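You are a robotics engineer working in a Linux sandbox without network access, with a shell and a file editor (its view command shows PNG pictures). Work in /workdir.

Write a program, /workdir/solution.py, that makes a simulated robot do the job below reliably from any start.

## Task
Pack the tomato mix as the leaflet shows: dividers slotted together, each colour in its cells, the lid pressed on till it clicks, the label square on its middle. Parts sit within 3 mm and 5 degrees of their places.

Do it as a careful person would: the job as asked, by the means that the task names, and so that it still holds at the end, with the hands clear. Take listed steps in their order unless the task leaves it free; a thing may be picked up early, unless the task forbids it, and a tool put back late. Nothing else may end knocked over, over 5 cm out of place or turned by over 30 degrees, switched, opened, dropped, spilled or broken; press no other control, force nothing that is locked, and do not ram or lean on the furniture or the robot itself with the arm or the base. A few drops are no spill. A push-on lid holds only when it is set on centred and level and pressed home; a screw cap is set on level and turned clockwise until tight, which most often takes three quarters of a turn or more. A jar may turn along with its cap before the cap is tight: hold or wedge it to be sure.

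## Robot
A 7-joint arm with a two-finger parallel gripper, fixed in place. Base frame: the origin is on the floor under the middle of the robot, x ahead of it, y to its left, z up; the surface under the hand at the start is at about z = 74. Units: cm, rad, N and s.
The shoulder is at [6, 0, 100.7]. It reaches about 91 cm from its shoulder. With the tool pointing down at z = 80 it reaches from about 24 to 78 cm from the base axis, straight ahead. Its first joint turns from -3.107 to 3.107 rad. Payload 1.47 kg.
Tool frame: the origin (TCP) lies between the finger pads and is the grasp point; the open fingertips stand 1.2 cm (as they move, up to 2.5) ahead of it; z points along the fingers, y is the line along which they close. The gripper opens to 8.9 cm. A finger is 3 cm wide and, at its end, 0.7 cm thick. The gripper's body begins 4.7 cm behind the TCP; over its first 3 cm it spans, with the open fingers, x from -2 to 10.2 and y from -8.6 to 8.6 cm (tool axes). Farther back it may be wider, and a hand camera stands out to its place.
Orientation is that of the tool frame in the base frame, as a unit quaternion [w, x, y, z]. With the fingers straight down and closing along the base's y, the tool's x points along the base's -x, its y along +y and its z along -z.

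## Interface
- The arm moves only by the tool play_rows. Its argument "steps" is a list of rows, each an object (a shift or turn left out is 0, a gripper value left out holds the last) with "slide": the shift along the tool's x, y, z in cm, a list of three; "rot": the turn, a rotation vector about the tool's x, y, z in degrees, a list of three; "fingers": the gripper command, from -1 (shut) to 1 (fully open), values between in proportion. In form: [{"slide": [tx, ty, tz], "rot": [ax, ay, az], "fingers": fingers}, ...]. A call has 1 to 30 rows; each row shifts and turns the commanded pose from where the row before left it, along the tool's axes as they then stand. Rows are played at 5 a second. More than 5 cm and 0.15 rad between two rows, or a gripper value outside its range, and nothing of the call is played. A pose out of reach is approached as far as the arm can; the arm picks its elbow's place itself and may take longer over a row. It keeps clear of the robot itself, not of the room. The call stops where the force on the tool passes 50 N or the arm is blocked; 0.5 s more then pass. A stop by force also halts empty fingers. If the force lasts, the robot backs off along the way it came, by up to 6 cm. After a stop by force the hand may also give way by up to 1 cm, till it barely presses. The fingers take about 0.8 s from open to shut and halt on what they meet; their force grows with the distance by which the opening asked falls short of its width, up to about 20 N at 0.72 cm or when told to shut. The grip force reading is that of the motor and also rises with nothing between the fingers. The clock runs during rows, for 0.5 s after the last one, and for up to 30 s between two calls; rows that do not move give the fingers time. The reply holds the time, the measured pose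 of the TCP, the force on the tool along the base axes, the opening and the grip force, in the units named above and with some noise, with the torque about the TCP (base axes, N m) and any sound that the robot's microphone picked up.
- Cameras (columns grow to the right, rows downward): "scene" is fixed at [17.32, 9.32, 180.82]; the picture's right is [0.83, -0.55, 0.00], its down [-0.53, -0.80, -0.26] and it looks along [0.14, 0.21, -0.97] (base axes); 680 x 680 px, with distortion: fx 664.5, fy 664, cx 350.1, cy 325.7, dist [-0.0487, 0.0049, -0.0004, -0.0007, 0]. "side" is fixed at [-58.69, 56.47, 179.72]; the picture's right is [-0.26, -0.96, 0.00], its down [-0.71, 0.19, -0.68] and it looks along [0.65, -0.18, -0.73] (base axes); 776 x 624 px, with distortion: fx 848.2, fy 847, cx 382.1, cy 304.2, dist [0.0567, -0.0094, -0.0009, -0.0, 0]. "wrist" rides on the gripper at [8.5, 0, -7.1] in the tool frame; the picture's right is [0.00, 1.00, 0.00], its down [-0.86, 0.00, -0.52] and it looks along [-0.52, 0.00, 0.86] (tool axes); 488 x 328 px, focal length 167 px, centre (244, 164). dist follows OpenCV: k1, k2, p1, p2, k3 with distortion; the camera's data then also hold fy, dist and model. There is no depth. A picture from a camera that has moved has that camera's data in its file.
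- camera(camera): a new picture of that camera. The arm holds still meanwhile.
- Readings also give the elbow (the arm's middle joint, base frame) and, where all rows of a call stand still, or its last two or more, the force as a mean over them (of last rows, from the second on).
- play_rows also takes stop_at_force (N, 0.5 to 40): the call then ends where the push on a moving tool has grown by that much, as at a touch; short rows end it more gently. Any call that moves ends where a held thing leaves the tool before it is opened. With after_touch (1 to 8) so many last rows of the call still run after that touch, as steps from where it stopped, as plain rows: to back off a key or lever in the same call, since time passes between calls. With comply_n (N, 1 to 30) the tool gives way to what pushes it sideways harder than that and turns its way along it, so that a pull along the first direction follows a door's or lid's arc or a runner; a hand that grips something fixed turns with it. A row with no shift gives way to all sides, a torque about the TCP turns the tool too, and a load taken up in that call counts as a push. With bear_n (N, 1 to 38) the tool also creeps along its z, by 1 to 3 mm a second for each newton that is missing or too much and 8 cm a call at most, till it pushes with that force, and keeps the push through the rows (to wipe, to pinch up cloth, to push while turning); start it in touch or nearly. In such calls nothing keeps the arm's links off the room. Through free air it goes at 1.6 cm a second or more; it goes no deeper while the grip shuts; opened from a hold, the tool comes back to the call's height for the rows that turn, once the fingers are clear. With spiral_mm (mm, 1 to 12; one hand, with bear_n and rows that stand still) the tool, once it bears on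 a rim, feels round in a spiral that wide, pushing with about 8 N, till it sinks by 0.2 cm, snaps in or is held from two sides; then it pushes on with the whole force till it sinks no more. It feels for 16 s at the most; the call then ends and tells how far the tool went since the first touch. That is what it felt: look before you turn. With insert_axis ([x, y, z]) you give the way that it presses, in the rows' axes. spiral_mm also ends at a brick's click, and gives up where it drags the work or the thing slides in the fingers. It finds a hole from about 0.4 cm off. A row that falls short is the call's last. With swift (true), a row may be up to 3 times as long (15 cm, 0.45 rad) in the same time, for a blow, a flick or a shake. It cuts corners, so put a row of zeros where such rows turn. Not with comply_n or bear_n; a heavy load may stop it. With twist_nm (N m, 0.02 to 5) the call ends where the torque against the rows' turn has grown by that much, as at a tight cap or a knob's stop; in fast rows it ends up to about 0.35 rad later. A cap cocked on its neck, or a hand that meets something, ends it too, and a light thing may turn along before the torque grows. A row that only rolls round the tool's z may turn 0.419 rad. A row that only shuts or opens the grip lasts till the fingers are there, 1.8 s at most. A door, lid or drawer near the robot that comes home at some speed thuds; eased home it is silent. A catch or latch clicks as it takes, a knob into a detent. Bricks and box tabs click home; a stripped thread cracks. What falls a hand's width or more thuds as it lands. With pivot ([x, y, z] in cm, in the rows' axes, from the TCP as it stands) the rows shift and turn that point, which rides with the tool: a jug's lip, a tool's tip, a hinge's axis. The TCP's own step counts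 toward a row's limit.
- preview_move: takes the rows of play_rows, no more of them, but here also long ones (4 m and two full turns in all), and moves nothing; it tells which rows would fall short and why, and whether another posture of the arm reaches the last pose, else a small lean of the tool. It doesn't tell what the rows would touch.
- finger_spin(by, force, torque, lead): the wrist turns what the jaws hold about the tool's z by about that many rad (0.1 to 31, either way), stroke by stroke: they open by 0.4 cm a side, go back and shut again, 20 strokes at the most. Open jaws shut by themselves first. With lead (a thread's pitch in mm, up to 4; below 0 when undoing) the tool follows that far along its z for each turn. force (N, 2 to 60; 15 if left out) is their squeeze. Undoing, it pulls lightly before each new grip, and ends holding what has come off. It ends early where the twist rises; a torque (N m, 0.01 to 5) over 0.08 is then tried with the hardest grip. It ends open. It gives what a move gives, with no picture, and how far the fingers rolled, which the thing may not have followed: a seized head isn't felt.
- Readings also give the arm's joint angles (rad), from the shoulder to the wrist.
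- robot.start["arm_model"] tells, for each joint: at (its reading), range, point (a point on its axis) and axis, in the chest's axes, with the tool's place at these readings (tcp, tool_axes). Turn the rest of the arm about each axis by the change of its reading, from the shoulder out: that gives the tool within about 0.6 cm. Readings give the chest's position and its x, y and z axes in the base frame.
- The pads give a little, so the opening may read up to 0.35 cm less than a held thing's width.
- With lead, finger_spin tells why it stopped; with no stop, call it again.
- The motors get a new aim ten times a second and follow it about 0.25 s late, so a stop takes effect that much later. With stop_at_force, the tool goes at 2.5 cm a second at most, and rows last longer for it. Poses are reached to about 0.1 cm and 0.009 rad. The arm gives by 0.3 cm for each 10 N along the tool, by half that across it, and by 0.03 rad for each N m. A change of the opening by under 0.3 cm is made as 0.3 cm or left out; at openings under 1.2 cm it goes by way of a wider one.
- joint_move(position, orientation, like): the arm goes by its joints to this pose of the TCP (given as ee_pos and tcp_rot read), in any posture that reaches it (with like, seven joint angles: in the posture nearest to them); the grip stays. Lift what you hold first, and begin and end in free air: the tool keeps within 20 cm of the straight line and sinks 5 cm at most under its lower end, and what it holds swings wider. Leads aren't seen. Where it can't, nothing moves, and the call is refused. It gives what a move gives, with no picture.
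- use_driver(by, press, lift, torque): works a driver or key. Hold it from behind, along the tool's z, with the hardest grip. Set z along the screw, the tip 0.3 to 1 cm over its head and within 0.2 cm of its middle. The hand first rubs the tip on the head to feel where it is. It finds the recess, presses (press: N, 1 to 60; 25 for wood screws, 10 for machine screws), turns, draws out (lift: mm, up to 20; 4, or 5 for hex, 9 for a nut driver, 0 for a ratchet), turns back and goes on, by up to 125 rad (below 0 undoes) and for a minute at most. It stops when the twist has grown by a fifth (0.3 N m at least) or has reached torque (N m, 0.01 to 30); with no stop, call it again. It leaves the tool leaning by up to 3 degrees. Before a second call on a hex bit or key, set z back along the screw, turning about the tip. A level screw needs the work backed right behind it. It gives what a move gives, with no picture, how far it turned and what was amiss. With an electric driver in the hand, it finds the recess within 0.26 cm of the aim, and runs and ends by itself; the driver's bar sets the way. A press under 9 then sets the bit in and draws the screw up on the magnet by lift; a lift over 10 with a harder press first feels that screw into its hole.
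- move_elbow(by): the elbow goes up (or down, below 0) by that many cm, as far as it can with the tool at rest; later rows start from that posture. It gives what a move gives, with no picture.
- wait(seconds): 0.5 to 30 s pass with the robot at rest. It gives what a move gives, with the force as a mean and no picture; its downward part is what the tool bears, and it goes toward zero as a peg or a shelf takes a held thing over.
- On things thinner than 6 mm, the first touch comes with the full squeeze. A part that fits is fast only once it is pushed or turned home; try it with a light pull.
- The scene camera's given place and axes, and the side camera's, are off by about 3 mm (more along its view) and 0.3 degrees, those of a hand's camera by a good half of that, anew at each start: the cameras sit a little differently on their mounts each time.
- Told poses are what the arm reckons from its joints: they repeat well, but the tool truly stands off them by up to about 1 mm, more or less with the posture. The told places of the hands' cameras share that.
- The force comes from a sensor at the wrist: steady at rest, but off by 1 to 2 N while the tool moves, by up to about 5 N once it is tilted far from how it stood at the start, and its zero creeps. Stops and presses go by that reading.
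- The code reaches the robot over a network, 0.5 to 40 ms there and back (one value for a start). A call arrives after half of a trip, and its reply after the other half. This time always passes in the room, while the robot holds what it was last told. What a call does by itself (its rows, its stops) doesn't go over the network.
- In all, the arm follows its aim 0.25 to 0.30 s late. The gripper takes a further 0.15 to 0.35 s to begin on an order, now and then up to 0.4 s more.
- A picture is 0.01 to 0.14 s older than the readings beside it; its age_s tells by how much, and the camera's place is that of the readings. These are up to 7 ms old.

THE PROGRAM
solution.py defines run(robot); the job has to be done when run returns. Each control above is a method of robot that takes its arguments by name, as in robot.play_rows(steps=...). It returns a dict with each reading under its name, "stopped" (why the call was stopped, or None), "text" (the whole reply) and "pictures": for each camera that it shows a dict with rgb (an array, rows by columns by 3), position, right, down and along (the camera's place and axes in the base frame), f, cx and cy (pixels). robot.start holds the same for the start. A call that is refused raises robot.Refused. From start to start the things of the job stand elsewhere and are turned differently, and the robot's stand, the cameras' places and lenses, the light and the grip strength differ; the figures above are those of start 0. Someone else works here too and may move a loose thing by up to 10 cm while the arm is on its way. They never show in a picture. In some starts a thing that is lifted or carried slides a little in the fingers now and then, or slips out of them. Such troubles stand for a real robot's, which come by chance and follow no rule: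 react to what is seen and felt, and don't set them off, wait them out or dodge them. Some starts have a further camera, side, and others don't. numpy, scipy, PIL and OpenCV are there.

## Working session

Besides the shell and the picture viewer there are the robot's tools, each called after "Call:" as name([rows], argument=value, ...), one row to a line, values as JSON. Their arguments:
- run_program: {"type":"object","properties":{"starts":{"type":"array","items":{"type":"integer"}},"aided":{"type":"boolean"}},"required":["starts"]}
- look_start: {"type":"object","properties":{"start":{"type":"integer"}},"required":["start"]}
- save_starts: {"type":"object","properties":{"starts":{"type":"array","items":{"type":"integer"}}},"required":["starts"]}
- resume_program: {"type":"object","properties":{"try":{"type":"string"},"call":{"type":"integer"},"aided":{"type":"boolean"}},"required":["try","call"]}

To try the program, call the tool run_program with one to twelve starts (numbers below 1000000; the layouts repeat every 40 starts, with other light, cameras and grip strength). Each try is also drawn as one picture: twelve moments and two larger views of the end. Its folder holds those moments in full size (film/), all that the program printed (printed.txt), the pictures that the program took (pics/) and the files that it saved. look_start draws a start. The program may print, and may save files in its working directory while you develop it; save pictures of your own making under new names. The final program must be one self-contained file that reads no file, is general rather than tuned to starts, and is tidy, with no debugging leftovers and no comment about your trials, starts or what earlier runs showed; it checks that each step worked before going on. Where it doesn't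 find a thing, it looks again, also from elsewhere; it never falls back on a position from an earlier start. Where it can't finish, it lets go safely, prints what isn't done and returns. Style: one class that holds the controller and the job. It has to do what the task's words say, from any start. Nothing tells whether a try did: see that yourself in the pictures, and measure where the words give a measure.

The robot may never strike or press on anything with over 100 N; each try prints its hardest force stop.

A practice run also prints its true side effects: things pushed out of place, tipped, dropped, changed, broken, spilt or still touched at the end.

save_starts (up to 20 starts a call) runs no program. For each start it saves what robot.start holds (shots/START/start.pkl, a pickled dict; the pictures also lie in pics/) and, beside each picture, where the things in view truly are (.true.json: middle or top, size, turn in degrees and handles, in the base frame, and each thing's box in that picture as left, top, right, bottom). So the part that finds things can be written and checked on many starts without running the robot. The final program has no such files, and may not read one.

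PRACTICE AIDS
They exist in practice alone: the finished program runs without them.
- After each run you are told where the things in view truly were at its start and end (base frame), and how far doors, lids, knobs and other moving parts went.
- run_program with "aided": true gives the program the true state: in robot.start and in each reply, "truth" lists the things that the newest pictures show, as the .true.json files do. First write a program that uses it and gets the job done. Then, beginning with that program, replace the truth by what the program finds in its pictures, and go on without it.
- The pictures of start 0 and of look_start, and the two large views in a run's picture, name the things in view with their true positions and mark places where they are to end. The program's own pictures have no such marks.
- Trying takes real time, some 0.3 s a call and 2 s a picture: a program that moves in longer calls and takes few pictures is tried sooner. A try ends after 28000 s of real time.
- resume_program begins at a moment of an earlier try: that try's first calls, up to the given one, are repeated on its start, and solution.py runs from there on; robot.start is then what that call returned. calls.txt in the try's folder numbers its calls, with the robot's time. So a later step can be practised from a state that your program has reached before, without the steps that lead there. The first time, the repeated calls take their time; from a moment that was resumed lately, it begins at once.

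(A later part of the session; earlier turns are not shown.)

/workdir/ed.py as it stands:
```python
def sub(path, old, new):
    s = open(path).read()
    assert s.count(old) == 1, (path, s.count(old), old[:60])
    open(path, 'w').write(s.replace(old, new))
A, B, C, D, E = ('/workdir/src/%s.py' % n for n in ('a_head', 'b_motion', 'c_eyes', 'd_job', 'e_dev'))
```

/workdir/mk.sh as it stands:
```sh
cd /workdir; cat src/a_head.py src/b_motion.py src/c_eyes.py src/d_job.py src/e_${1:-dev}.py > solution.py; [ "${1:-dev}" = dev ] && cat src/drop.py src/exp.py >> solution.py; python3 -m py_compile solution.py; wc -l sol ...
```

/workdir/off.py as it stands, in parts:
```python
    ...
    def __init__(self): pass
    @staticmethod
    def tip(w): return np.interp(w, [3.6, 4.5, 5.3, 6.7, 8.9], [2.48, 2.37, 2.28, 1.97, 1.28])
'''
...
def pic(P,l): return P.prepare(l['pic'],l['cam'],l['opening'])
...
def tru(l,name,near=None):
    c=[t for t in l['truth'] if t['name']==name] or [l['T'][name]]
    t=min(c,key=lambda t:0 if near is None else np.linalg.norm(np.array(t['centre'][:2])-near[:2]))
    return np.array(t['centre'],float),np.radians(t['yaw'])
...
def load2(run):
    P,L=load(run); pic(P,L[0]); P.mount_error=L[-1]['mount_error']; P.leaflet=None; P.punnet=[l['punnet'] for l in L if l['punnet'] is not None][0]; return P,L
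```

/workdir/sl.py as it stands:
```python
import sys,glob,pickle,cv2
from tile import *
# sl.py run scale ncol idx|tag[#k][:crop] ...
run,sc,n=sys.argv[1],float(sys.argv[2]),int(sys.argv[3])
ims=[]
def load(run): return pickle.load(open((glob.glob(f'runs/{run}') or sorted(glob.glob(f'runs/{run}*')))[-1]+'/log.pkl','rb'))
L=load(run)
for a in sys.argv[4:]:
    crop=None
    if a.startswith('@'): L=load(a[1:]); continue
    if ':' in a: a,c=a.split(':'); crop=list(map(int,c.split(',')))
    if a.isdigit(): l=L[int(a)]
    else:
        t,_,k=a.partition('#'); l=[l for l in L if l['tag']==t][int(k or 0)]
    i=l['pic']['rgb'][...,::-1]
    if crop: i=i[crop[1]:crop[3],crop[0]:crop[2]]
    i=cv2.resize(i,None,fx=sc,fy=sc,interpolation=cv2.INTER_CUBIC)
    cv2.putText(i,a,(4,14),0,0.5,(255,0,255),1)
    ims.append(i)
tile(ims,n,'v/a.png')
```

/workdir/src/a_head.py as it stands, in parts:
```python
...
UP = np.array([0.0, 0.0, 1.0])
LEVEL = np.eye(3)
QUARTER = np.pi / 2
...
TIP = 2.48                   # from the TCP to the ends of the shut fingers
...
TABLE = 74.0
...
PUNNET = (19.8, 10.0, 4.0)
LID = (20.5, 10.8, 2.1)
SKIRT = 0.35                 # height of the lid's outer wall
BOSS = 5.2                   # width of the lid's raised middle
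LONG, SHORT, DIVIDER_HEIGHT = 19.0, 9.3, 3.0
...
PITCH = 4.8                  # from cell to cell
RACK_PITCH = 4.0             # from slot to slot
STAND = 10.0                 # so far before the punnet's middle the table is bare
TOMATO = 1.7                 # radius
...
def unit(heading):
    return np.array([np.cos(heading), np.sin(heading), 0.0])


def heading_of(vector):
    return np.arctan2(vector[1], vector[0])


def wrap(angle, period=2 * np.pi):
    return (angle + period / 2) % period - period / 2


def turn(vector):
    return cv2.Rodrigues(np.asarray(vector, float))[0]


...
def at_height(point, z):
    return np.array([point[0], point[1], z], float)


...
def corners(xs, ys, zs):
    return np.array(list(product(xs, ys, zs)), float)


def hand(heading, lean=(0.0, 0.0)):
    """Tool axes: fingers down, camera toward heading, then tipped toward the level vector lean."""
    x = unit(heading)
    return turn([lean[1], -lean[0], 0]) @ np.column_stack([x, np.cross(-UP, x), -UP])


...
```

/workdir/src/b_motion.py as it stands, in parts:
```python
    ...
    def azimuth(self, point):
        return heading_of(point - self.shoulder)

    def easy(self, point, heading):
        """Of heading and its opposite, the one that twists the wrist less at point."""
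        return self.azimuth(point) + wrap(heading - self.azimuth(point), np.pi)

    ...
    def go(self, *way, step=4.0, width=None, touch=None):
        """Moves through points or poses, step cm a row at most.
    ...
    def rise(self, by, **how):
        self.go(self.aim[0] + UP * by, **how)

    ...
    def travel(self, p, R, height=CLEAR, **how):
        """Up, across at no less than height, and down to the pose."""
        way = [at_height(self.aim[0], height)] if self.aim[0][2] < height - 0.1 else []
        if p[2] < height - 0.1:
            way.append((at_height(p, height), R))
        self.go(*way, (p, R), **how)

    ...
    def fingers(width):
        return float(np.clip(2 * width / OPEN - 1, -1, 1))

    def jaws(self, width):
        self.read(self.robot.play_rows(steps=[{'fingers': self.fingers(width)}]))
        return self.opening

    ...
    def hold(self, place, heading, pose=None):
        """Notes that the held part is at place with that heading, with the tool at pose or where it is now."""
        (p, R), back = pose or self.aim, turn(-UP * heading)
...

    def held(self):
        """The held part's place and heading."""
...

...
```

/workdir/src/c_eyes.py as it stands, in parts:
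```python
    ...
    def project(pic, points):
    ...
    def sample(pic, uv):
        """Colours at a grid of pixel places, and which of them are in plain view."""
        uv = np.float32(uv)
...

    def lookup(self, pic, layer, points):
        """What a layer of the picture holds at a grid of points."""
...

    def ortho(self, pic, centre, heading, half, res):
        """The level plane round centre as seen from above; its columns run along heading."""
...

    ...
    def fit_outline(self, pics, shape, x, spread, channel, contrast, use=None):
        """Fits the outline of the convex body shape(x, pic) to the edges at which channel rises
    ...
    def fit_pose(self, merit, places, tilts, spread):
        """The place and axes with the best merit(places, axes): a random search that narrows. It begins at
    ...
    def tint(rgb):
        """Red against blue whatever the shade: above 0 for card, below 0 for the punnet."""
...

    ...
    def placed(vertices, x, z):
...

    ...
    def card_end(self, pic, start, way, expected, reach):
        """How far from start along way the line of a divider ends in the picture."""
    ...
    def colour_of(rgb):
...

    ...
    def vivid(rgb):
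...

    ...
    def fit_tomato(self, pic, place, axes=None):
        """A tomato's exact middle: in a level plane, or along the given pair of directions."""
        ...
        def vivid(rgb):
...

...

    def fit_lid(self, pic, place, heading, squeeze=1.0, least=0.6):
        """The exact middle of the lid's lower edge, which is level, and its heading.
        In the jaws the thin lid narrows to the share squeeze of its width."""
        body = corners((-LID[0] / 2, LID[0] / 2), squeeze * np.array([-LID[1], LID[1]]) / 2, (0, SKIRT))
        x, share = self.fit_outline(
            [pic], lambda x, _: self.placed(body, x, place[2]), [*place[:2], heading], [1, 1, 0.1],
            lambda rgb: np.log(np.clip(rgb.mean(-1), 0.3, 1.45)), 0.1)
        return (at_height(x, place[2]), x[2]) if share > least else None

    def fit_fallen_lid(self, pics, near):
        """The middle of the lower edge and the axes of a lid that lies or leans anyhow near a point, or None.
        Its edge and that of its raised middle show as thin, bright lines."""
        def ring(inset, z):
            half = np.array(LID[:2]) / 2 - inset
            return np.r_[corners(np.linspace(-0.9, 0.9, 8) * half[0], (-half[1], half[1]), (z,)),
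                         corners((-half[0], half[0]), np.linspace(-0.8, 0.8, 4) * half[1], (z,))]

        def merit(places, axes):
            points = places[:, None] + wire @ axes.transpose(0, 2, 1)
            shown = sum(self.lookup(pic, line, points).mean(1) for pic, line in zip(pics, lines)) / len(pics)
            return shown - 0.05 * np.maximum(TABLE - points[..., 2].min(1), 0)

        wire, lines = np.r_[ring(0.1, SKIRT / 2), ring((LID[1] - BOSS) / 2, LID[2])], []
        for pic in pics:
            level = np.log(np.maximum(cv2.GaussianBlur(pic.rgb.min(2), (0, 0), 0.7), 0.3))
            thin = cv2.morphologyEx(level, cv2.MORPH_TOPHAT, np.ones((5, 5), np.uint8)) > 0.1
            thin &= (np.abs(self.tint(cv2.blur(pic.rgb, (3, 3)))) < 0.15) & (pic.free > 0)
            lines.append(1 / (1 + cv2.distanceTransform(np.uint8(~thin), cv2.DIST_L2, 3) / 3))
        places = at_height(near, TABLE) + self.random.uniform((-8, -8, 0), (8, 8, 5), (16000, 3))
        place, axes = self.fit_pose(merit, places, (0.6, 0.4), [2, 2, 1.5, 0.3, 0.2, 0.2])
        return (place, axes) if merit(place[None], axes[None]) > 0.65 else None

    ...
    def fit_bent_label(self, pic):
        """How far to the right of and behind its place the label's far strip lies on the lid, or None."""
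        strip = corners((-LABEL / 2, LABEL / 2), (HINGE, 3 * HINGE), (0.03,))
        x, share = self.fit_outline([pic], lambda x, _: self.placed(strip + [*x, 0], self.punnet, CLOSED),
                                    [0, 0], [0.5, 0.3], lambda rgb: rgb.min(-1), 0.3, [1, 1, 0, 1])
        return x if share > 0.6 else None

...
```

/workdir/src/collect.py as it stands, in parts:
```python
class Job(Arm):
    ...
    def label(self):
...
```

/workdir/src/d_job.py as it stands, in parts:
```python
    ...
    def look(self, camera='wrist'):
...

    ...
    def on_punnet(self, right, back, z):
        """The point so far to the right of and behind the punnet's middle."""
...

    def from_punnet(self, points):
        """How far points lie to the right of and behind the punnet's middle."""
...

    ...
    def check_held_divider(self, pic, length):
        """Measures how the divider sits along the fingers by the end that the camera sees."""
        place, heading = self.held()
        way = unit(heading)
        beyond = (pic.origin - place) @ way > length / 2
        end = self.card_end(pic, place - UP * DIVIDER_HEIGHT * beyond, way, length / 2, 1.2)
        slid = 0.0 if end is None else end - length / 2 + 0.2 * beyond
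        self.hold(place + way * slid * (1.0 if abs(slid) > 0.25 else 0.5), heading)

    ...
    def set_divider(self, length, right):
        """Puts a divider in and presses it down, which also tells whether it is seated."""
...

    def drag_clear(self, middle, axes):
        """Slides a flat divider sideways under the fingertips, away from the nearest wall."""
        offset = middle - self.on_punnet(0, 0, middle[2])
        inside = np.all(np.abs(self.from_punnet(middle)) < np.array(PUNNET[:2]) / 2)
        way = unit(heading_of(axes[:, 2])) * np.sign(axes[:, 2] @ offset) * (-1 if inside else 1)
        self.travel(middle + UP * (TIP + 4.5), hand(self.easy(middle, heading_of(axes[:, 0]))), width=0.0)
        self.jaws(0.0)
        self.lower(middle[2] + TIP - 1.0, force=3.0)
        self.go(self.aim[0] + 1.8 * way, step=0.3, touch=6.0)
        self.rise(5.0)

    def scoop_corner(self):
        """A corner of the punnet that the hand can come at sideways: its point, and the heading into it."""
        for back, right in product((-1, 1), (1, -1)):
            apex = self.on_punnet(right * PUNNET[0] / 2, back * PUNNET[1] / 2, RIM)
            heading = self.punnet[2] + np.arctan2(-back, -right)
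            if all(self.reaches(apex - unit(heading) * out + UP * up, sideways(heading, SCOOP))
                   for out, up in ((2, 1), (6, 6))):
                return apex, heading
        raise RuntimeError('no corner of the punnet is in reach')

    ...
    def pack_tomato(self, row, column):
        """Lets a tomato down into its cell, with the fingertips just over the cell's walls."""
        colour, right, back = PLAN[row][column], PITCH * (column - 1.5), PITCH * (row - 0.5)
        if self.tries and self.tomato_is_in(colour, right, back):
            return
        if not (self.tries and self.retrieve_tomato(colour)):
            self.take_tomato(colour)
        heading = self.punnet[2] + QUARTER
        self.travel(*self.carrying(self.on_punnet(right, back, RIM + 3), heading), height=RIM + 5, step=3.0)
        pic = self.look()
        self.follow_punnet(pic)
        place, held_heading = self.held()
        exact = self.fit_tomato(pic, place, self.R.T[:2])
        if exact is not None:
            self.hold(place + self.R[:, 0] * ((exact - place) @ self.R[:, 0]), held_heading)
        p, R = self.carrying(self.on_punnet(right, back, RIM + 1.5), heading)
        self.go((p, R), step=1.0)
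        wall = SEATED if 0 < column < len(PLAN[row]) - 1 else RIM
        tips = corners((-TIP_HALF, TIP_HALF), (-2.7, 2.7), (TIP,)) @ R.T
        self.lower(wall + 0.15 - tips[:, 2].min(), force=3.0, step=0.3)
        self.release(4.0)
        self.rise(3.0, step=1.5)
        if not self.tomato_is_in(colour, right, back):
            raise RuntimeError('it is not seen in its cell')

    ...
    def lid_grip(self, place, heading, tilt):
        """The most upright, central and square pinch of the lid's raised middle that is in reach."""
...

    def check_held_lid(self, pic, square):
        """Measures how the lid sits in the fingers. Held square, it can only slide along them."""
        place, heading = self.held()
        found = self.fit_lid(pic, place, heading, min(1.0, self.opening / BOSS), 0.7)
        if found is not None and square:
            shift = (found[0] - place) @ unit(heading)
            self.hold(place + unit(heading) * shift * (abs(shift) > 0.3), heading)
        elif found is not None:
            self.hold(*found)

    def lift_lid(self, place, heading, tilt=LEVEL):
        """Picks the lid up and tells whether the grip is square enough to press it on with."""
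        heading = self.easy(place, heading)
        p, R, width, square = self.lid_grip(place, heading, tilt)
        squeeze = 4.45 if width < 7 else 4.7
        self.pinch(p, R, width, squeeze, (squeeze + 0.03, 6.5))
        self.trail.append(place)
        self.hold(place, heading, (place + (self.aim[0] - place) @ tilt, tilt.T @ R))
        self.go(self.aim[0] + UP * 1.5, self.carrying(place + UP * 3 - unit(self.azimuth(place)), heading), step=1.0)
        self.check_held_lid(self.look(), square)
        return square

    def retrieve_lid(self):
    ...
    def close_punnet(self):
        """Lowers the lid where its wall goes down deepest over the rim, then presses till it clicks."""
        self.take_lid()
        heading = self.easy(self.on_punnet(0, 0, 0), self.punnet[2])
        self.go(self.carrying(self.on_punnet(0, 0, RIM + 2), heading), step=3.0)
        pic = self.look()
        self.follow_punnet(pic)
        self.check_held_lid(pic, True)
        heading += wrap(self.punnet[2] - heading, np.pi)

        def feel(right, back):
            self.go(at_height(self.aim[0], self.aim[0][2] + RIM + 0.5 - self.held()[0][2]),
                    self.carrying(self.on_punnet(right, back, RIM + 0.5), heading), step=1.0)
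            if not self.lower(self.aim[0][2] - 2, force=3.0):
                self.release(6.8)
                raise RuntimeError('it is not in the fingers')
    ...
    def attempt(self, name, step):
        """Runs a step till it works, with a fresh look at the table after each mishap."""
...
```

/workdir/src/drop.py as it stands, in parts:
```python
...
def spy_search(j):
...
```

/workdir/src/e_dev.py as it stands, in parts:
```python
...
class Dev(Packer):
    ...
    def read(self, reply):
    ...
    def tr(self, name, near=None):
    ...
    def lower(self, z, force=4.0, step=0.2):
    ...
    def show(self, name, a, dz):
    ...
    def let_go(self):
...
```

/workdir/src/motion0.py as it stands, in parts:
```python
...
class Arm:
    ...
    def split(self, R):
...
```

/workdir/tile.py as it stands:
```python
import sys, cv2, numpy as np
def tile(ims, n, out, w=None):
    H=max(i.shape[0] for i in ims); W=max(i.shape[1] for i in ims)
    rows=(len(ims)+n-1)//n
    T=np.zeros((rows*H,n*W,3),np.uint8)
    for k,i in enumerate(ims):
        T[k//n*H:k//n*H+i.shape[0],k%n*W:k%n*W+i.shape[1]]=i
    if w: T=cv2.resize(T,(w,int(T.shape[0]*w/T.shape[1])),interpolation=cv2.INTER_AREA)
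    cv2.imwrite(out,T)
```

```bash
cd /workdir && python3 - <<'EOF'
from off import *
P,L=load2('057_start31')
for k in list(range(83,86))+list(range(94,100))+list(range(108,115)):
    l=L[k]; t=l['T']['domed lid']; print(k,l['tag'],l['cam'],l['p'].round(1),t['centre'],t['yaw'],t['tilt'])
EOF
python3 sl.py 057_start31 0.85 3 83 98 97 111 112 113
```

```text
83 close_in wrist [ 31.5 -73.6  91.1] [32.8, -80.2, 75.0] -62.0 0
84 lift_lid wrist [ 32.1 -78.5  80.5] [32.5, -79.2, 77.8] -62.0 0
85 survey wrist [ 27.5 -64.5  88. ] [32.5, -79.3, 75.0] -62.0 0
94 survey wrist [ 48.1 -44.2  88.1] [32.5, -79.3, 75.0] -62.0 0
95 survey wrist [ 48.1 -44.2  87.9] [32.5, -79.3, 75.0] -62.0 0
96 survey wrist [ 48.1 -44.2  88.1] [32.5, -79.3, 75.0] -62.0 0
97 wide_views scene [ -9.6 -29.1 105.7] [32.5, -79.3, 75.0] -62.0 0
98 close_in wrist [ 31.3 -72.7  91. ] [32.5, -79.3, 75.0] -62.0 0
99 survey wrist [ 27.5 -64.5  88. ] [32.6, -79.2, 75.0] -62.0 0
108 survey wrist [ 48.1 -44.2  88. ] [32.6, -79.2, 75.0] -62.0 0
109 survey wrist [ 48.1 -44.1  88. ] [32.6, -79.2, 75.0] -62.0 0
110 survey wrist [ 48.1 -44.3  88.1] [32.6, -79.2, 75.0] -62.0 0
111 wide_views scene [ -9.6 -29.1 105.7] [32.6, -79.2, 75.0] -62.0 0
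112 close_in wrist [ 31.3 -72.6  91. ] [32.6, -79.2, 75.0] -62.0 0
113 lift_lid wrist [ 32.  -77.8  80.4] [35.0, -83.4, 77.8] -62.0 0
114 take_lid wrist [ 48.  -44.   91.6] [52.8, -49.2, 79.1] -45.0 24
```

View /workdir/v/a.png

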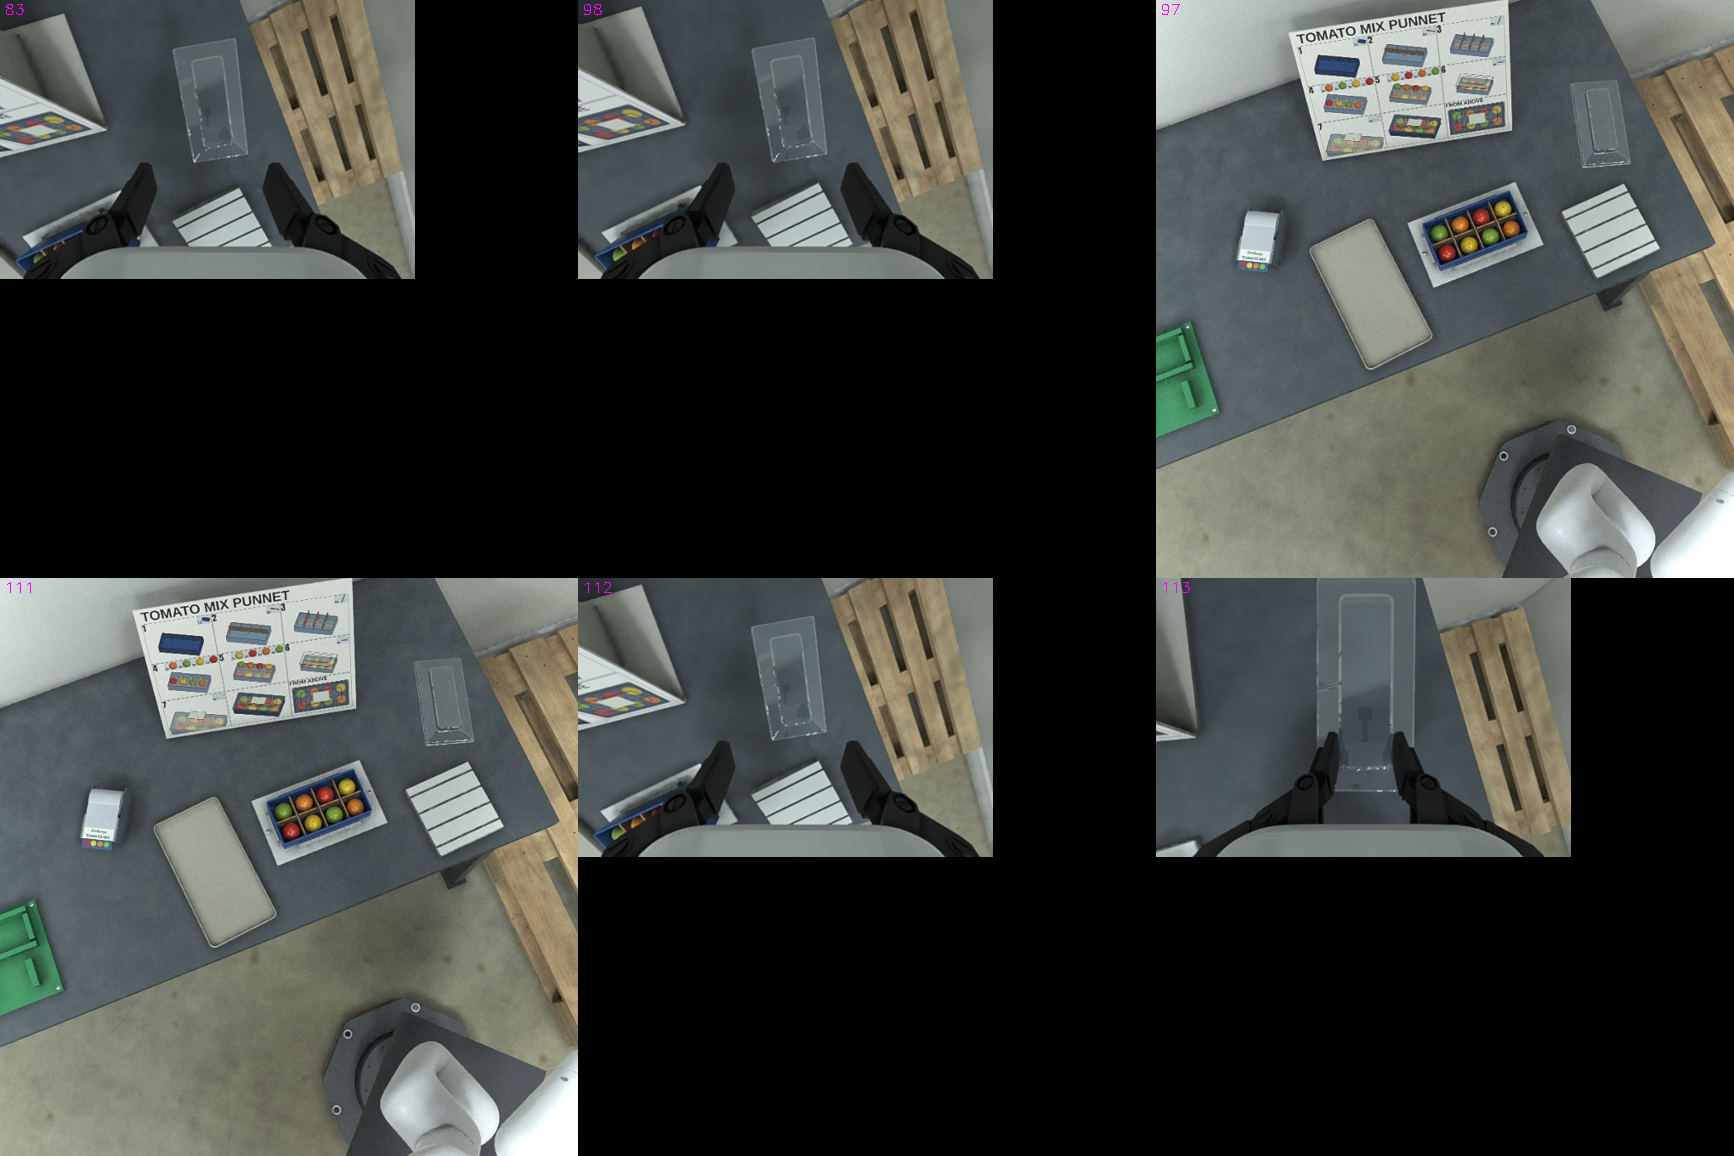

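```bash
cd /workdir && python3 - <<'EOF'
from off import *
P,L=load2('057_start31')
print([(k,L[k]['call']) for k in (112,113)])
EOF
sed -n 583,594p runs/057_start31/calls.txt
cat > src/exp.py <<'EOF'
RESUME = ('057_start31', 586)
def experiment(j):
    def state(tag):
        aim = j.aim; j.look(); j.aim = aim; t = j.tr('domed lid'); print(tag, (j.p - j.aim[0]).round(2), 'o', j.opening, j.squeeze, np.round(j.force, 1), t['centre'], t['tilt'], j.q.round(1))
    place = np.array([32.6, -79.2, 74]); heading = np.radians(-62)
    p, R, width, sq = j.lid_grip(place, heading, LEVEL); print(p.round(1))
    j.go((p + UP * 3.5, R), width=width); j.jaws(width); state('above')
    print(j.lower(p[2], step=.5)); state('down')
    j.jaws(4.45); state('shut')
    j.rise(1.5, step=1.0); state('up')
    j.go(j.aim[0] + UP * 1.5 - unit(j.azimuth(place)), step=1.0); state('up2')
EOF
sh mk.sh
```

```text
[(112, 586), (113, 593)]
583 881.0 s joint_move
584 886.8 s play_rows
585 887.8 s wait
586 887.8 s camera
587 889.4 s play_rows
588 890.9 s play_rows
589 893.0 s play_rows
590 894.8 s play_rows
591 896.9 s play_rows
592 897.9 s wait
593 897.9 s camera
594 899.8 s play_rows
1759 solution.py
```

Call:
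resume_program(try="057_start31", call=586, aided=true)

```text
start 31: the program ran to its end; ended at 902 s after 16 calls; force stops 0; side effects: mix lid is still touched; picture: runs/058_start31/film.png
truly, at the start (base frame, cm): long divider middle [26.5, -60.2, 76.1], turned -132.0 degrees; short divider middle [17.6, -52.2, 76.1], turned -132.0 degrees; short divider middle [20.6, -54.9, 76.1], turned -132.0 degrees; short divider middle [23.5, -57.6, 76.1], turned -132.0 degrees; cocktail tomato middle [58.3, -24.6, 76.0], turned 140.0 degrees; cocktail tomato middle [73.1, -28.0, 76.0], turned -173.0 degrees; cocktail tomato middle [57.4, -15.0, 76.0], turned -126.0 degrees; cocktail tomato middle [63.6, -28.9, 76.0], turned -79.0 degrees; cocktail tomato middle [68.8, -33.2, 76.0], turned -32.0 degrees; cocktail tomato middle [62.7, -19.3, 76.0], turned 15.0 degrees; cocktail tomato middle [67.9, -23.7, 76.0], turned 62.0 degrees; cocktail tomato middle [53.1, -20.3, 76.0], turned 109.0 degrees; tomato label middle [86.2, -20.1, 81.0], turned -163.0 degrees; domed lid middle [32.8, -80.2, 75.0], turned -62.0 degrees; pulp tray middle [63.1, -24.1, 74.7], turned -130.0 degrees; cell punnet middle [48.1, -44.5, 76.6], turned -135.0 degrees
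truly, at the end (base frame, cm): long divider middle [48.2, -44.4, 76.5], turned -135.0 degrees; short divider middle [51.7, -41.0, 76.5], turned -45.0 degrees; short divider middle [48.2, -44.4, 76.5], turned -45.0 degrees; short divider middle [44.8, -47.9, 76.5], turned -45.0 degrees; cocktail tomato middle [51.6, -37.6, 76.6], turned 123.0 degrees; cocktail tomato middle [44.6, -51.1, 76.6], turned 171.0 degrees; cocktail tomato middle [54.7, -41.0, 76.6], turned -151.0 degrees; cocktail tomato middle [41.3, -47.7, 76.6], turned -96.0 degrees; cocktail tomato middle [44.7, -44.5, 76.6], turned -44.0 degrees; cocktail tomato middle [51.5, -44.5, 76.6], turned -7.0 degrees; cocktail tomato middle [48.2, -47.7, 76.6], turned 37.0 degrees; cocktail tomato middle [48.1, -41.1, 76.6], turned 89.0 degrees; tomato label middle [86.2, -20.1, 81.0], turned -163.0 degrees; domed lid middle [34.9, -83.4, 77.8], turned -62.0 degrees; divider rack middle [22.0, -56.2, 74.7], turned -132.0 degrees; cell punnet middle [48.2, -44.4, 76.6], turned -135.0 degrees
 -0.2  0.7  0.4  0.7 -0.3]
False
down [ 0.05  0.06 -0.17] o 6.76 0.0 [ 0.  -0.3 -0.1] [35.7, -83.9, 75.0] 0 [-1.2  1.4 -0.2  0.6  0.4  0.7 -0.4]
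shut [ 0.04 -0.01  0.1 ] o 4.65 7.9 [-0.5  1.2  3.5] [35.3, -84.3, 75.0] 0 [-1.2  1.4 -0.2  0.6  0.4  0.7 -0.4]
up [ 0.03  0.06 -0.16] o 4.59 5.4 [ 0.  -0.2 -0.2] [35.3, -84.3, 76.3] 0 [-1.2  1.3 -0.2  0.6  0.4  0.7 -0.4]
up2 [-0.01  0.03 -0.17] o 4.59 5.6 [-0.1 -0.4 -0.3] [34.9, -83.4, 77.8] 0 [-1.2  1.2 -0.2  0.8  0.4  0.6 -0.4]
t 902.5 calls 602 []
```

```bash
cd /workdir && grep -v '^ *$' runs/$(ls runs | tail -1)/printed.txt | sed -E 's/ +/ /g'
```

```text
 lid r 84 lean 30 w 6.8 False[ 32.3 -78.6 77.6]
above [ 0.01 0.03 -0.1 ] o 6.76 0.0 [ 0.2 -0.4 -0.2] [35.8, -83.8, 75.0] 0 [-1.2 1.3 -0.2 0.7 0.4 0.7 -0.3]
False
down [ 0.05 0.06 -0.17] o 6.76 0.0 [ 0. -0.3 -0.1] [35.7, -83.9, 75.0] 0 [-1.2 1.4 -0.2 0.6 0.4 0.7 -0.4]
shut [ 0.04 -0.01 0.1 ] o 4.65 7.9 [-0.5 1.2 3.5] [35.3, -84.3, 75.0] 0 [-1.2 1.4 -0.2 0.6 0.4 0.7 -0.4]
up [ 0.03 0.06 -0.16] o 4.59 5.4 [ 0. -0.2 -0.2] [35.3, -84.3, 76.3] 0 [-1.2 1.3 -0.2 0.6 0.4 0.7 -0.4]
up2 [-0.01 0.03 -0.17] o 4.59 5.6 [-0.1 -0.4 -0.3] [34.9, -83.4, 77.8] 0 [-1.2 1.2 -0.2 0.8 0.4 0.6 -0.4]
t 902.5 calls 602 []
```

```bash
cd /workdir && cat > t_held.py <<'EOF'
from off import *
import collections
C=collections.defaultdict(list)
for d in sorted(glob.glob('runs/047*')+glob.glob('runs/057*')+glob.glob('runs/03[68]*')+glob.glob('runs/056*')):
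    run=d[5:]
    try: P,L=load2(run)
    except Exception as e: continue
    for k,l in enumerate(L):
        if l['grip'] is None or l['cam']!='wrist': continue
        P.grip=l['grip']; P.aim=(l['p'],l['R']); P.R=l['R']; P.punnet=l['punnet']; P.opening=l['opening']; place,h=P.held(); p=pic(P,l)
        if l['tag']=='insert_divider':
            length=LONG if 'long' in l['step'] else SHORT; way=unit(h); beyond=(p.origin-place)@way>length/2
            end=P.card_end(p,place-UP*DIVIDER_HEIGHT*beyond,way,length/2,1.2); C['div'].append(end is not None)
            if end is None: print(run,k,l['step'],'no end')
        elif l['tag']=='pack_tomato':
            e=P.fit_tomato(p,place,P.R.T[:2]); C['tom'].append(e is not None)
            pts=place+corners((-.6,0,.6),(-.6,0,.6),(0,)); rgb=np.median(P.sample(p,P.project(p,pts).reshape(3,3,2))[0].reshape(-1,3),0)
            c=P.colour_of(rgb); ok=l['step'].startswith(c) and P.vivid(rgb); C['col'].append(bool(ok))
            C['hue_'+l['step'].split()[0]].append((rgb[1]-rgb[2])/max(rgb[0]-rgb[2],.05))
            if e is None or not ok: print(run,k,l['step'],e is not None,c,rgb.round(2))
        elif l['tag'] in('lift_lid','close_punnet'):
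            sq=min(1,l['opening']/BOSS); body=corners((-LID[0]/2,LID[0]/2),sq*np.array([-LID[1],LID[1]])/2,(0,SKIRT))
            x,share=P.fit_outline([p],lambda x,_:P.placed(body,x,place[2]),[*place[:2],h],[1,1,.1],lambda rgb:np.log(np.clip(rgb.mean(-1),.3,1.45)),.1)
            C[l['tag']+('_r' if l['opening']>5.1 else '')].append(round(share,2))
for k,v in C.items(): print(k,len(v),(np.mean(v) if isinstance(v[0],bool) else np.sort(v).round(2) if 'hue' not in k else np.round([min(v),max(v)],2)))
EOF
python3 t_held.py
```

```text
div 111 1.0
tom 206 1.0
col 206 1.0
hue_red 51 [0.05 0.09]
hue_yellow 51 [0.72 0.78]
hue_green 52 [1.36 1.47]
hue_orange 52 [0.39 0.45]
lift_lid 39 [0.51 0.55 0.61 0.62 0.62 0.63 0.63 0.63 0.64 0.64 0.64 0.64 0.65 0.66
 0.66 0.66 0.66 0.66 0.66 0.66 0.66 0.66 0.67 0.67 0.71 0.71 0.72 0.74
 0.75 0.76 0.77 0.79 0.8  0.8  0.81 0.82 0.84 0.86 0.91]
close_punnet_r 13 [0.22 0.28 0.28 0.29 0.33 0.34 0.37 0.38 0.45 0.48 0.53 0.57 0.67]
close_punnet 12 [0.26 0.34 0.4  0.41 0.45 0.48 0.54 0.55 0.56 0.57 0.64 0.71]
lift_lid_r 16 [0.52 0.63 0.66 0.67 0.68 0.69 0.7  0.72 0.72 0.72 0.72 0.73 0.73 0.73
 0.74 0.74]
```

```bash
cd /workdir && python3 - <<'EOF'
from ed import *
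s=open(C).read()
a=s.index('    def fit_fallen_lid'); b=s.index('    @staticmethod\n    def label_print')
s=s[:a]+'''    def lid_merit(self, pics, squeeze=1.0):
        """A function that tells how well lids at places and with axes match the thin, bright lines in the pictures.
        In the jaws the lid narrows to the share squeeze of its width."""
        def ring(inset, z):
            half = (np.array(LID[:2]) / 2 - inset) * [1, squeeze]
            return np.r_[corners(np.linspace(-0.9, 0.9, 8) * half[0], (-half[1], half[1]), (z,)),
                         corners((-half[0], half[0]), np.linspace(-0.8, 0.8, 6) * half[1], (z,))]

        def merit(places, axes):
            points = places[:, None] + wire @ axes.transpose(0, 2, 1)
            shown = sum(self.lookup(pic, line, points).mean(1) for pic, line in zip(pics, lines)) / len(pics)
            return shown - 0.05 * np.maximum(TABLE - points[..., 2].min(1), 0)

        wire, lines = np.r_[ring(0.1, SKIRT / 2), ring((LID[1] - BOSS) / 2, LID[2])], []
        for pic in pics:
            level = np.log(np.maximum(cv2.GaussianBlur(pic.rgb.min(2), (0, 0), 0.7), 0.3))
            thin = cv2.morphologyEx(level, cv2.MORPH_TOPHAT, np.ones((5, 5), np.uint8)) > 0.1
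            thin &= (np.abs(self.tint(cv2.blur(pic.rgb, (3, 3)))) < 0.15) & (pic.free > 0)
            lines.append(1 / (1 + cv2.distanceTransform(np.uint8(~thin), cv2.DIST_L2, 3) / 3))
        return merit

    def fit_fallen_lid(self, pics, near):
        """The middle of the lower edge and the axes of a lid that lies or leans anyhow near a point, or None."""
        merit = self.lid_merit(pics)
        places = at_height(near, TABLE) + self.random.uniform((-8, -8, 0), (8, 8, 5), (16000, 3))
        place, axes = self.fit_pose(merit, places, (0.6, 0.4), [2, 2, 1.5, 0.3, 0.2, 0.2])
        return (place, axes) if merit(place[None], axes[None]) > 0.65 else None

'''+s[b:]
open(C,'w').write(s)
EOF
cat > t_held.py <<'EOF'
from off import *
import collections
C=collections.defaultdict(list); ims=[]
for d in sorted(glob.glob('runs/047*')+glob.glob('runs/057*')+glob.glob('runs/03[68]*')+glob.glob('runs/056*')):
    run=d[5:]
    try: P,L=load2(run)
    except Exception as e: continue
    for k,l in enumerate(L):
        if l['grip'] is None or l['cam']!='wrist' or l['tag'] not in('lift_lid','close_punnet'): continue
        P.grip=l['grip']; P.aim=(l['p'],l['R']); P.R=l['R']; P.punnet=l['punnet']; P.opening=l['opening']; place,h=P.held(); p=pic(P,l)
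        t=tru(l,'domed lid')[0]; m=P.lid_merit([p],min(1,l['opening']/BOSS)); s=np.arange(-7,7,.05)
        v=m(place+s[:,None]*unit(h),np.tile(turn(UP*h),(len(s),1,1))); b=s[np.argmax(v)]
        C[l['tag']+('_r' if l['opening']>5.1 else '')].append((round(b-(t-place)@unit(h),1),round(v.max(),2),round(v.max()-v[np.abs(s-b)>1].max(),2)))
        if run=='057_start31': print(k,b,(t-place)@unit(h))
for k,v in C.items(): v=np.array(v); print(k,len(v),np.sort(v[:,0]),'\n',np.percentile(v[:,1],[0,50,100]),np.percentile(v[:,2],[0,50,100]))
EOF
python3 t_held.py
```

```text
84 -0.10000000000002451 0.02055067414942877
113 5.649999999999956 5.756067492067804
123 0.04999999999997495 0.055240849152305004
125 0.19999999999997442 -0.0028245838758475103
126 0.09999999999997478 0.07152111575752113
lift_lid 39 [-0.5 -0.2 -0.2 -0.2 -0.2 -0.2 -0.2 -0.2 -0.1 -0.1 -0.1 -0.1 -0.1 -0.1
 -0.1 -0.1 -0.1 -0.1 -0.1 -0.1 -0.  -0.   0.   0.   0.   0.  -0.  -0.
  0.1  0.1  0.1  0.1  0.1  0.1  0.2  0.2  0.3  0.4  6. ] 
 [0.33 0.61 0.68] [0.02 0.13 0.17]
close_punnet_r 13 [-4.3 -2.5 -0.1 -0.   0.  -0.  -0.   0.   0.1  0.1  0.2  0.4  0.4] 
 [0.43 0.58 0.63] [0.02 0.05 0.09]
close_punnet 12 [-4.5 -0.3  0.1  0.1  0.1  0.1  0.1  0.1  0.2  0.2  0.3  0.4] 
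 [0.43  0.565 0.63 ] [0.   0.06 0.13]
lift_lid_r 16 [-0.3 -0.2  0.   0.   0.   0.1  0.1  0.1  0.1  0.1  0.1  0.1  0.1  0.1
  0.2  0.2] 
 [0.58 0.63 0.69] [0.05 0.1  0.16]
```

```bash
cd /workdir && python3 - <<'EOF'
s=open('t_held.py').read()
s=s.replace("b=s[np.argmax(v)]","b=s[np.argmax(v-.02*np.abs(s))]")
s=s.replace("        if run=='057_start31': print(k,b,(t-place)@unit(h))","        if abs(b-(t-place)@unit(h))>.33 or v.max()<.45 or abs(b)>.35: print(run,k,l['tag'],'b %.2f true %.2f v %.2f'%(b,(t-place)@unit(h),v.max()),'across %.2f dz %.2f dyaw %.0f'%((t-place)@unit(h+QUARTER),t[2]-1.05-place[2],np.degrees(wrap(tru(l,'domed lid')[1]-h,np.pi))),l['opening'])")
s=s[:s.index('for k,v in C.items')]
open('t_held.py','w').write(s)
EOF
python3 t_held.py; grep -ho "lid r [0-9]* lean [0-9]* w [0-9.]* [TF]" runs/04[0-7]*/printed.txt runs/03*/printed.txt | sort | uniq -c | awk '$8!="6.8"'
```

```text
036_start14 43 lift_lid b -0.10 true 0.10 v 0.33 across -0.15 dz -0.21 dyaw 3 4.93
036_start31 43 lift_lid b -0.05 true 0.13 v 0.43 across -0.05 dz -0.18 dyaw -0 4.59
047_start26 48 close_punnet b 0.40 true 0.16 v 0.63 across 0.04 dz -0.05 dyaw 0 5.19
047_start28 49 lift_lid b 0.05 true 0.24 v 0.44 across 0.01 dz -0.13 dyaw -4 4.9
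047_start29 45 close_punnet b -0.25 true 0.02 v 0.43 across -0.03 dz 0.02 dyaw -0 4.65
047_start30 52 close_punnet b 0.20 true -0.19 v 0.56 across -0.02 dz -0.36 dyaw -0 5.18
047_start32 43 lift_lid b -0.35 true -0.33 v 0.67 across 0.02 dz -0.01 dyaw 1 4.64
047_start34 43 lift_lid b -0.10 true 0.41 v 0.41 across 0.01 dz -0.06 dyaw 0 4.65
047_start35 44 close_punnet b 0.40 true 0.05 v 0.47 across 0.03 dz -0.12 dyaw -0 4.64
056_start32 4 lift_lid b -0.35 true -0.29 v 0.67 across 0.02 dz 0.01 dyaw 1 4.64
056_start32 9 lift_lid b 0.10 true 0.21 v 0.44 across 0.01 dz -0.09 dyaw 4 4.91
056_start32 23 lift_lid b 0.30 true -0.08 v 0.61 across 0.04 dz 0.06 dyaw 0 4.64
056_start32 72 lift_lid b -0.00 true -0.03 v 0.41 across -0.12 dz -0.21 dyaw 2 4.91
057_start20 75 close_punnet b -0.10 true 0.01 v 0.43 across -0.05 dz -0.05 dyaw -0 5.21
057_start31 84 lift_lid b -0.10 true 0.02 v 0.44 across 0.02 dz -0.20 dyaw -0 4.59
057_start31 113 lift_lid b 5.60 true 5.76 v 0.57 across -0.03 dz -0.04 dyaw 0 4.59
      1 lid r 77 lean 38 w 7.6 F
      2 lid r 79 lean 20 w 7.6 F
      1 lid r 85 lean 45 w 7.6 F
```

```bash
cd /workdir && grep -hoE "turn_up_divider touch [-.0-9]+ +stand_divider touch [-.0-9]+.{0,60}" runs/048*/printed.txt runs/057*/printed.txt | sed -E 's/ +/ /g; s/_divider touch//g' | cut -c1-70; grep -hE "^ *stand_divider touch" runs/048*/printed.txt runs/057*/printed.txt | sed -E 's/ +/ /g; s/_divider touch//g' | cut -c1-70
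```

```text
turn_up 0.5 stand 1.82 held corr -0.08 err [-0.01 -0.01 0.34] tilt 0 T
turn_up 0.49 stand 1.23 held corr -0.01 err [ 0.06 0.05 -0.05] tilt 0 
turn_up 0.66 stand 1.48short divider 1: the fingers missed it
turn_up 0.48 stand 1.43 held corr -0.00 err [ 0.04 0.07 -0.02] tilt 0 
 stand 0.76 held corr 0.03 err [-0.01 0.01 -0.01] tilt 0 T78.98 T77.95
 stand 1.37 held corr -0.34 err [-0.02 -0.02 0.33] tilt 0 T78.28 T77.9
 stand 1.19 held corr -0.11 err [ 0.07 -0.04 -0.03] tilt 0 T78.00 T77.
 stand 1.15 held corr 0.11 err [-0.11 0. -0.03] tilt 0 T79.01 T77.99 =
 stand 1.06short divider 1: it slipped out of the fingers
 stand 1.16 held corr -0.01 err [-0.03 0.05 -0.01] tilt 0 T77.95 T77.9
 stand 0.86 held corr -0.07 err [ 0.02 0.01 -0.02] tilt 0 T78.97 T77.9
 stand 0.92 held corr 0.03 err [-0.02 -0.02 -0.01] tilt 0 T78.97 T77.9
 stand 1.5 held corr 0.05 err [ 0.06 -0.03 -0.02] tilt 0 T77.97 T77.94
 stand 0.99 held corr 0.11 err [-0.15 0.1 -0.01] tilt 0 T78.98 T77.95 
 stand 1.17 held corr 0.06 err [-0.07 0.05 -0.02] tilt 0 T78.95 T77.90
 stand 1.35 held corr 0.00 err [-0.02 -0.02 0.02] tilt 0 T77.99 T77.94
 stand 1.3 held corr 0.07 err [-0.12 -0. -0.01] tilt 0 T77.96 T77.99 =
 stand 0.79 held corr 0.03 err [-0.02 0.05 -0.01] tilt 0 T79.03 T78.00
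 stand 1.18 held corr -0.01 err [0.02 0.07 0.04] tilt 0 T78.02 T77.94 
```

```bash
cd /workdir && cat > t_edge.py <<'EOF'
from off import *
seen={}
for d in sorted(glob.glob('runs/0[345]*'))[::-1]:
    n=int(d.split('start')[1])%40
    if n in seen: continue
    try: P,L=load2(d[5:])
    except Exception: continue
    p=pic(P,L[1]); rgb,ok=P.ortho(p,P.on_punnet(0,-20,TABLE),P.punnet[2],(6,11),.25)
    t=np.median(P.tint(rgb),1)[::-1]; lv=np.median(rgb.mean(2),1)[::-1]
    k=np.argmax((t>.04)|(lv>1.5)); seen[n]=9+k*.25 if k else None
print(sorted(seen.items()))
EOF
python3 t_edge.py
```

```text
[(0, np.float64(21.25)), (1, np.float64(21.0)), (2, np.float64(20.75)), (4, np.float64(22.25)), (6, np.float64(21.5)), (7, np.float64(20.75)), (9, np.float64(22.0)), (10, np.float64(20.75)), (11, np.float64(21.25)), (12, np.float64(21.75)), (13, np.float64(21.0)), (14, np.float64(21.75)), (15, np.float64(21.5)), (16, None), (17, np.float64(20.75)), (18, np.float64(21.0)), (19, np.float64(21.5)), (20, np.float64(21.25)), (21, np.float64(28.25)), (22, np.float64(21.25)), (23, np.float64(21.25)), (24, np.float64(22.25)), (25, np.float64(21.0)), (26, np.float64(20.75)), (27, np.float64(21.75)), (28, None), (29, np.float64(22.0)), (30, np.float64(22.0)), (31, np.float64(21.0)), (32, np.float64(21.0)), (33, np.float64(21.25)), (34, np.float64(21.25)), (35, np.float64(21.0)), (36, np.float64(21.0)), (37, np.float64(20.75)), (38, np.float64(20.5)), (39, np.float64(20.75))]
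```

```bash
cd /workdir && python3 - <<'EOF'
from ed import *
s=open(D).read()
a=s.index('    def drag_clear'); b=s.index('    def scoop_corner')
s=s[:a]+'''    def drag_clear(self, middle, axes):
        """Slides a flat divider sideways under the fingertips: downhill, or else away from the nearest wall."""
        offset = middle - min(self.punnet, self.slot[0], key=partial(apart, middle))
        if np.all(np.abs(self.from_punnet(middle)) < np.array(PUNNET[:2]) / 2):
            offset = -offset
        way = unit(heading_of(axes[:, 2]))
        way *= np.sign(-axes[2, 2] if abs(axes[2, 2]) > 0.15 else way @ offset)
        self.travel(middle + UP * (TIP + 4.5), hand(self.easy(middle, heading_of(axes[:, 0]))), width=0.0)
        self.jaws(0.0)
        self.lower(middle[2] + TIP - 1.0, force=3.0)
        self.read(self.robot.play_rows(steps=[{'slide': (0.25 * way @ self.R).tolist()}] * 10, bear_n=4, comply_n=8))
        self.aim = (self.p, self.R)
        self.rise(5.0)

'''+s[b:]
a=s.index('    def check_held_lid'); b=s.index('    def lift_lid')
s=s[:a]+'''    def check_held_lid(self, pic):
        """Measures how far the lid has slid along the fingers."""
        place, heading = self.held()
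        shifts = np.linspace(-7, 7, 281)
        merit = self.lid_merit([pic], min(1.0, self.opening / BOSS))
        match = merit(place + np.outer(shifts, unit(heading)), np.tile(turn(UP * heading), (len(shifts), 1, 1)))
        shift = shifts[np.argmax(match - 0.02 * np.abs(shifts))]
        if abs(shift) > 0.45:
            self.hold(place + unit(heading) * shift, heading)
        return abs(shift)

'''+s[b:]
s=s.replace('''        self.check_held_lid(self.look(), square)
        return square
''','''        return self.check_held_lid(self.look()) < 1.5 and square
''').replace("self.check_held_lid(pic, True)","self.check_held_lid(pic)")
s=s.replace('''        slid = 0.0 if end is None else end - length / 2 + 0.2 * beyond
''','''        if end is None and not self.tries:
            raise RuntimeError('it does not sit right in the fingers')
        slid = 0.0 if end is None else end - length / 2 + 0.2 * beyond
''')
s=s.replace('''        if exact is not None:
            self.hold(place + self.R[:, 0]''','''        if exact is not None:
            if self.colour_at(pic, exact) != colour:
                raise RuntimeError('the fingers hold one of another colour')
            self.hold(place + self.R[:, 0]''')
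open(D,'w').write(s)
sub(C,'''    @staticmethod
    def vivid(rgb):''','''    def colour_at(self, pic, place):
        return self.colour_of(np.median(self.ortho(pic, place, 0.0, (0.6, 0.6), 0.3)[0], (0, 1)))

    @staticmethod
    def vivid(rgb):''')
sub(C,'''    def fit_lid(self, pic, place, heading, squeeze=1.0, least=0.6):
        """The exact middle of the lid's lower edge, which is level, and its heading.
        In the jaws the thin lid narrows to the share squeeze of its width."""
        body = corners((-LID[0] / 2, LID[0] / 2), squeeze * np.array([-LID[1], LID[1]]) / 2, (0, SKIRT))''','''    def fit_lid(self, pic, place, heading):
        """The exact middle of the lid's lower edge, which is level, and its heading."""
        body = corners((-LID[0] / 2, LID[0] / 2), (-LID[1] / 2, LID[1] / 2), (0, SKIRT))''')
sub(C,"if share > least else None","if share > 0.6 else None")
sub(A,"STAND = 10.0 ","STAND = 12.5 ")
sub(E,'''    def check_held_lid(self, pic, square):
        a = self.held(); super().check_held_lid(pic, square); self.show('lid', a, -1.05)''','''    def check_held_lid(self, pic):
        a = self.held(); r = super().check_held_lid(pic); self.show('lid', a, -1.05); return r''')
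EOF
cat > src/exp.py <<'EOF'
RESUME = ('057_start13', 421)
def experiment(j):
    spy_search(j); j.grip = None; j.let_go(); trail = j.trail
    def step():
        if not j.tries: j.trail = trail; raise RuntimeError('go')
        j.set_divider(SHORT, -PITCH)
    j.attempt('short divider 1', step)
EOF
sh mk.sh; cat > o3.sh <<'EOF'
for d in /workdir/runs/${1:-$(ls /workdir/runs | tail -1 | cut -c1-3)}*; do echo "## $(basename $d)"; grep -v '^ *$' $d/printed.txt | grep -oE "(long divider|short divider [123]|[a-z]+ tomato in row [12]|lid|label|letting go): .*|found .*|MISHAP at call [0-9]+ log [0-9]+|Not done.{20}|packed|Traceback.*|Error.*|=> label.*" | sed -E 's/array\(//g; s/\]\)/]/g; s/ +/ /g; s/MISHAP at call ([0-9]+) log.*/@\1/; s/, / /g; s/err.*\] /t/' | tr -d "'" | tr '\n' ' ' | sed -E 's/(long divider|short divider [123]|lid): DROP/\n&/g'; echo; done
EOF
```

```text
1769 solution.py
```

Call:
resume_program(try="057_start13", call=421, aided=true)

```text
start 13: the program ran to its end; ended at 1136 s after 339 calls; force stops 0; side effects: none; picture: runs/059_start13/film.png
truly, at the start (base frame, cm): long divider middle [43.3, -24.5, 76.1], turned -109.0 degrees; short divider middle [32.0, -20.6, 76.1], turned -109.0 degrees; short divider middle [35.8, -21.9, 76.1], turned -109.0 degrees; short divider middle [39.6, -23.2, 76.1], turned -109.0 degrees; cocktail tomato middle [45.3, 22.3, 76.0], turned 178.0 degrees; cocktail tomato middle [59.1, 28.5, 76.0], turned -135.0 degrees; cocktail tomato middle [38.8, 29.3, 76.0], turned -88.0 degrees; cocktail tomato middle [52.1, 22.0, 76.0], turned -41.0 degrees; cocktail tomato middle [58.9, 21.7, 76.0], turned 6.0 degrees; cocktail tomato middle [45.6, 29.0, 76.0], turned 53.0 degrees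; cocktail tomato middle [52.4, 28.8, 76.0], turned 100.0 degrees; cocktail tomato middle [38.5, 22.5, 76.0], turned 147.0 degrees; tomato label middle [51.0, 42.2, 81.0], turned -62.0 degrees; domed lid middle [60.5, -12.0, 75.0], turned 71.0 degrees; cell punnet middle [45.5, 2.5, 76.6], turned -90.0 degrees; pulp tray middle [48.8, 25.5, 74.7], turned -92.0 degrees
truly, at the end (base frame, cm): long divider middle [45.6, 2.6, 76.5], turned 90.0 degrees; short divider middle [36.6, 2.6, 74.5], turned 89.0 degrees; short divider middle [35.8, -21.9, 76.1], turned -109.0 degrees; short divider middle [39.6, -23.2, 76.1], turned -109.0 degrees; cocktail tomato middle [45.3, 22.3, 76.0], turned 178.0 degrees; cocktail tomato middle [59.1, 28.5, 76.0], turned -135.0 degrees; cocktail tomato middle [38.8, 29.3, 76.0], turned -88.0 degrees; cocktail tomato middle [52.1, 22.0, 76.0], turned -41.0 degrees; cocktail tomato middle [58.9, 21.7, 76.0], turned 6.0 degrees; cocktail tomato middle [45.6, 29.0, 76.0], turned 53.0 degrees; cocktail tomato middle [52.4, 28.8, 76.0], turned 100.0 degrees; cocktail tomato middle [38.5, 22.5, 76.0], turned 147.0 degrees; tomato label middle [51.0, 42.2, 81.0], turned -62.0 degrees; domed lid middle [60.5, -12.0, 75.0], turned 71.0 degrees; cell punnet middle [45.6, 2.6, 76.6], turned -90.0 degrees; pulp tray middle [48.8, 25.5, 74.7], turned -92.0 degrees
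 -1.4]
  found 23 (array([-0.1, -9. , 74.6]), 'err', array([-0. ,  0.1,  0.1]), 78)
   drag_clear touch 1.09short divider 1: the fingers find no room round it
   MISHAP at call 700 log 27 [34.2  2.7 81.5] [ 0.4 -0.4 -0.4  2.9 -0.2  0.6 -1.3]
  found 28 (array([-0.2, -9. , 74.6]), 'err', array([0. , 0.1, 0.1]), 78)
   drag_clear touch 1.04short divider 1: the fingers find no room round it
   MISHAP at call 756 log 32 [34.2  2.7 81.6] [ 0.4 -0.4 -0.4  2.9 -0.2  0.6 -1.3]
t 1135.9 calls 760 [425]
```

```bash
cd /workdir && sh o3.sh; sed -i "s/^RESUME.*/RESUME = ('057_start7', 438)/" src/exp.py; sh mk.sh
```

```text
## 059_start13
@421 short divider 1: go @425 found 3 ([-0.1 -8.7 74.6] t77) short divider 1: the fingers find no room round it @479 found 8 ([-0.1 -8.7 74.6] t77) short divider 1: the fingers find no room round it @534 found 13 ([-0.1 -8.8 74.6] t77) short divider 1: the fingers find no room round it @589 found 18 ([-0.1 -8.9 74.5] t78) short divider 1: the fingers find no room round it @644 found 23 ([-0.1 -9.  74.6] t78) short divider 1: the fingers find no room round it @700 found 28 ([-0.2 -9.  74.6] t78) short divider 1: the fingers find no room round it @756 
1769 solution.py
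```

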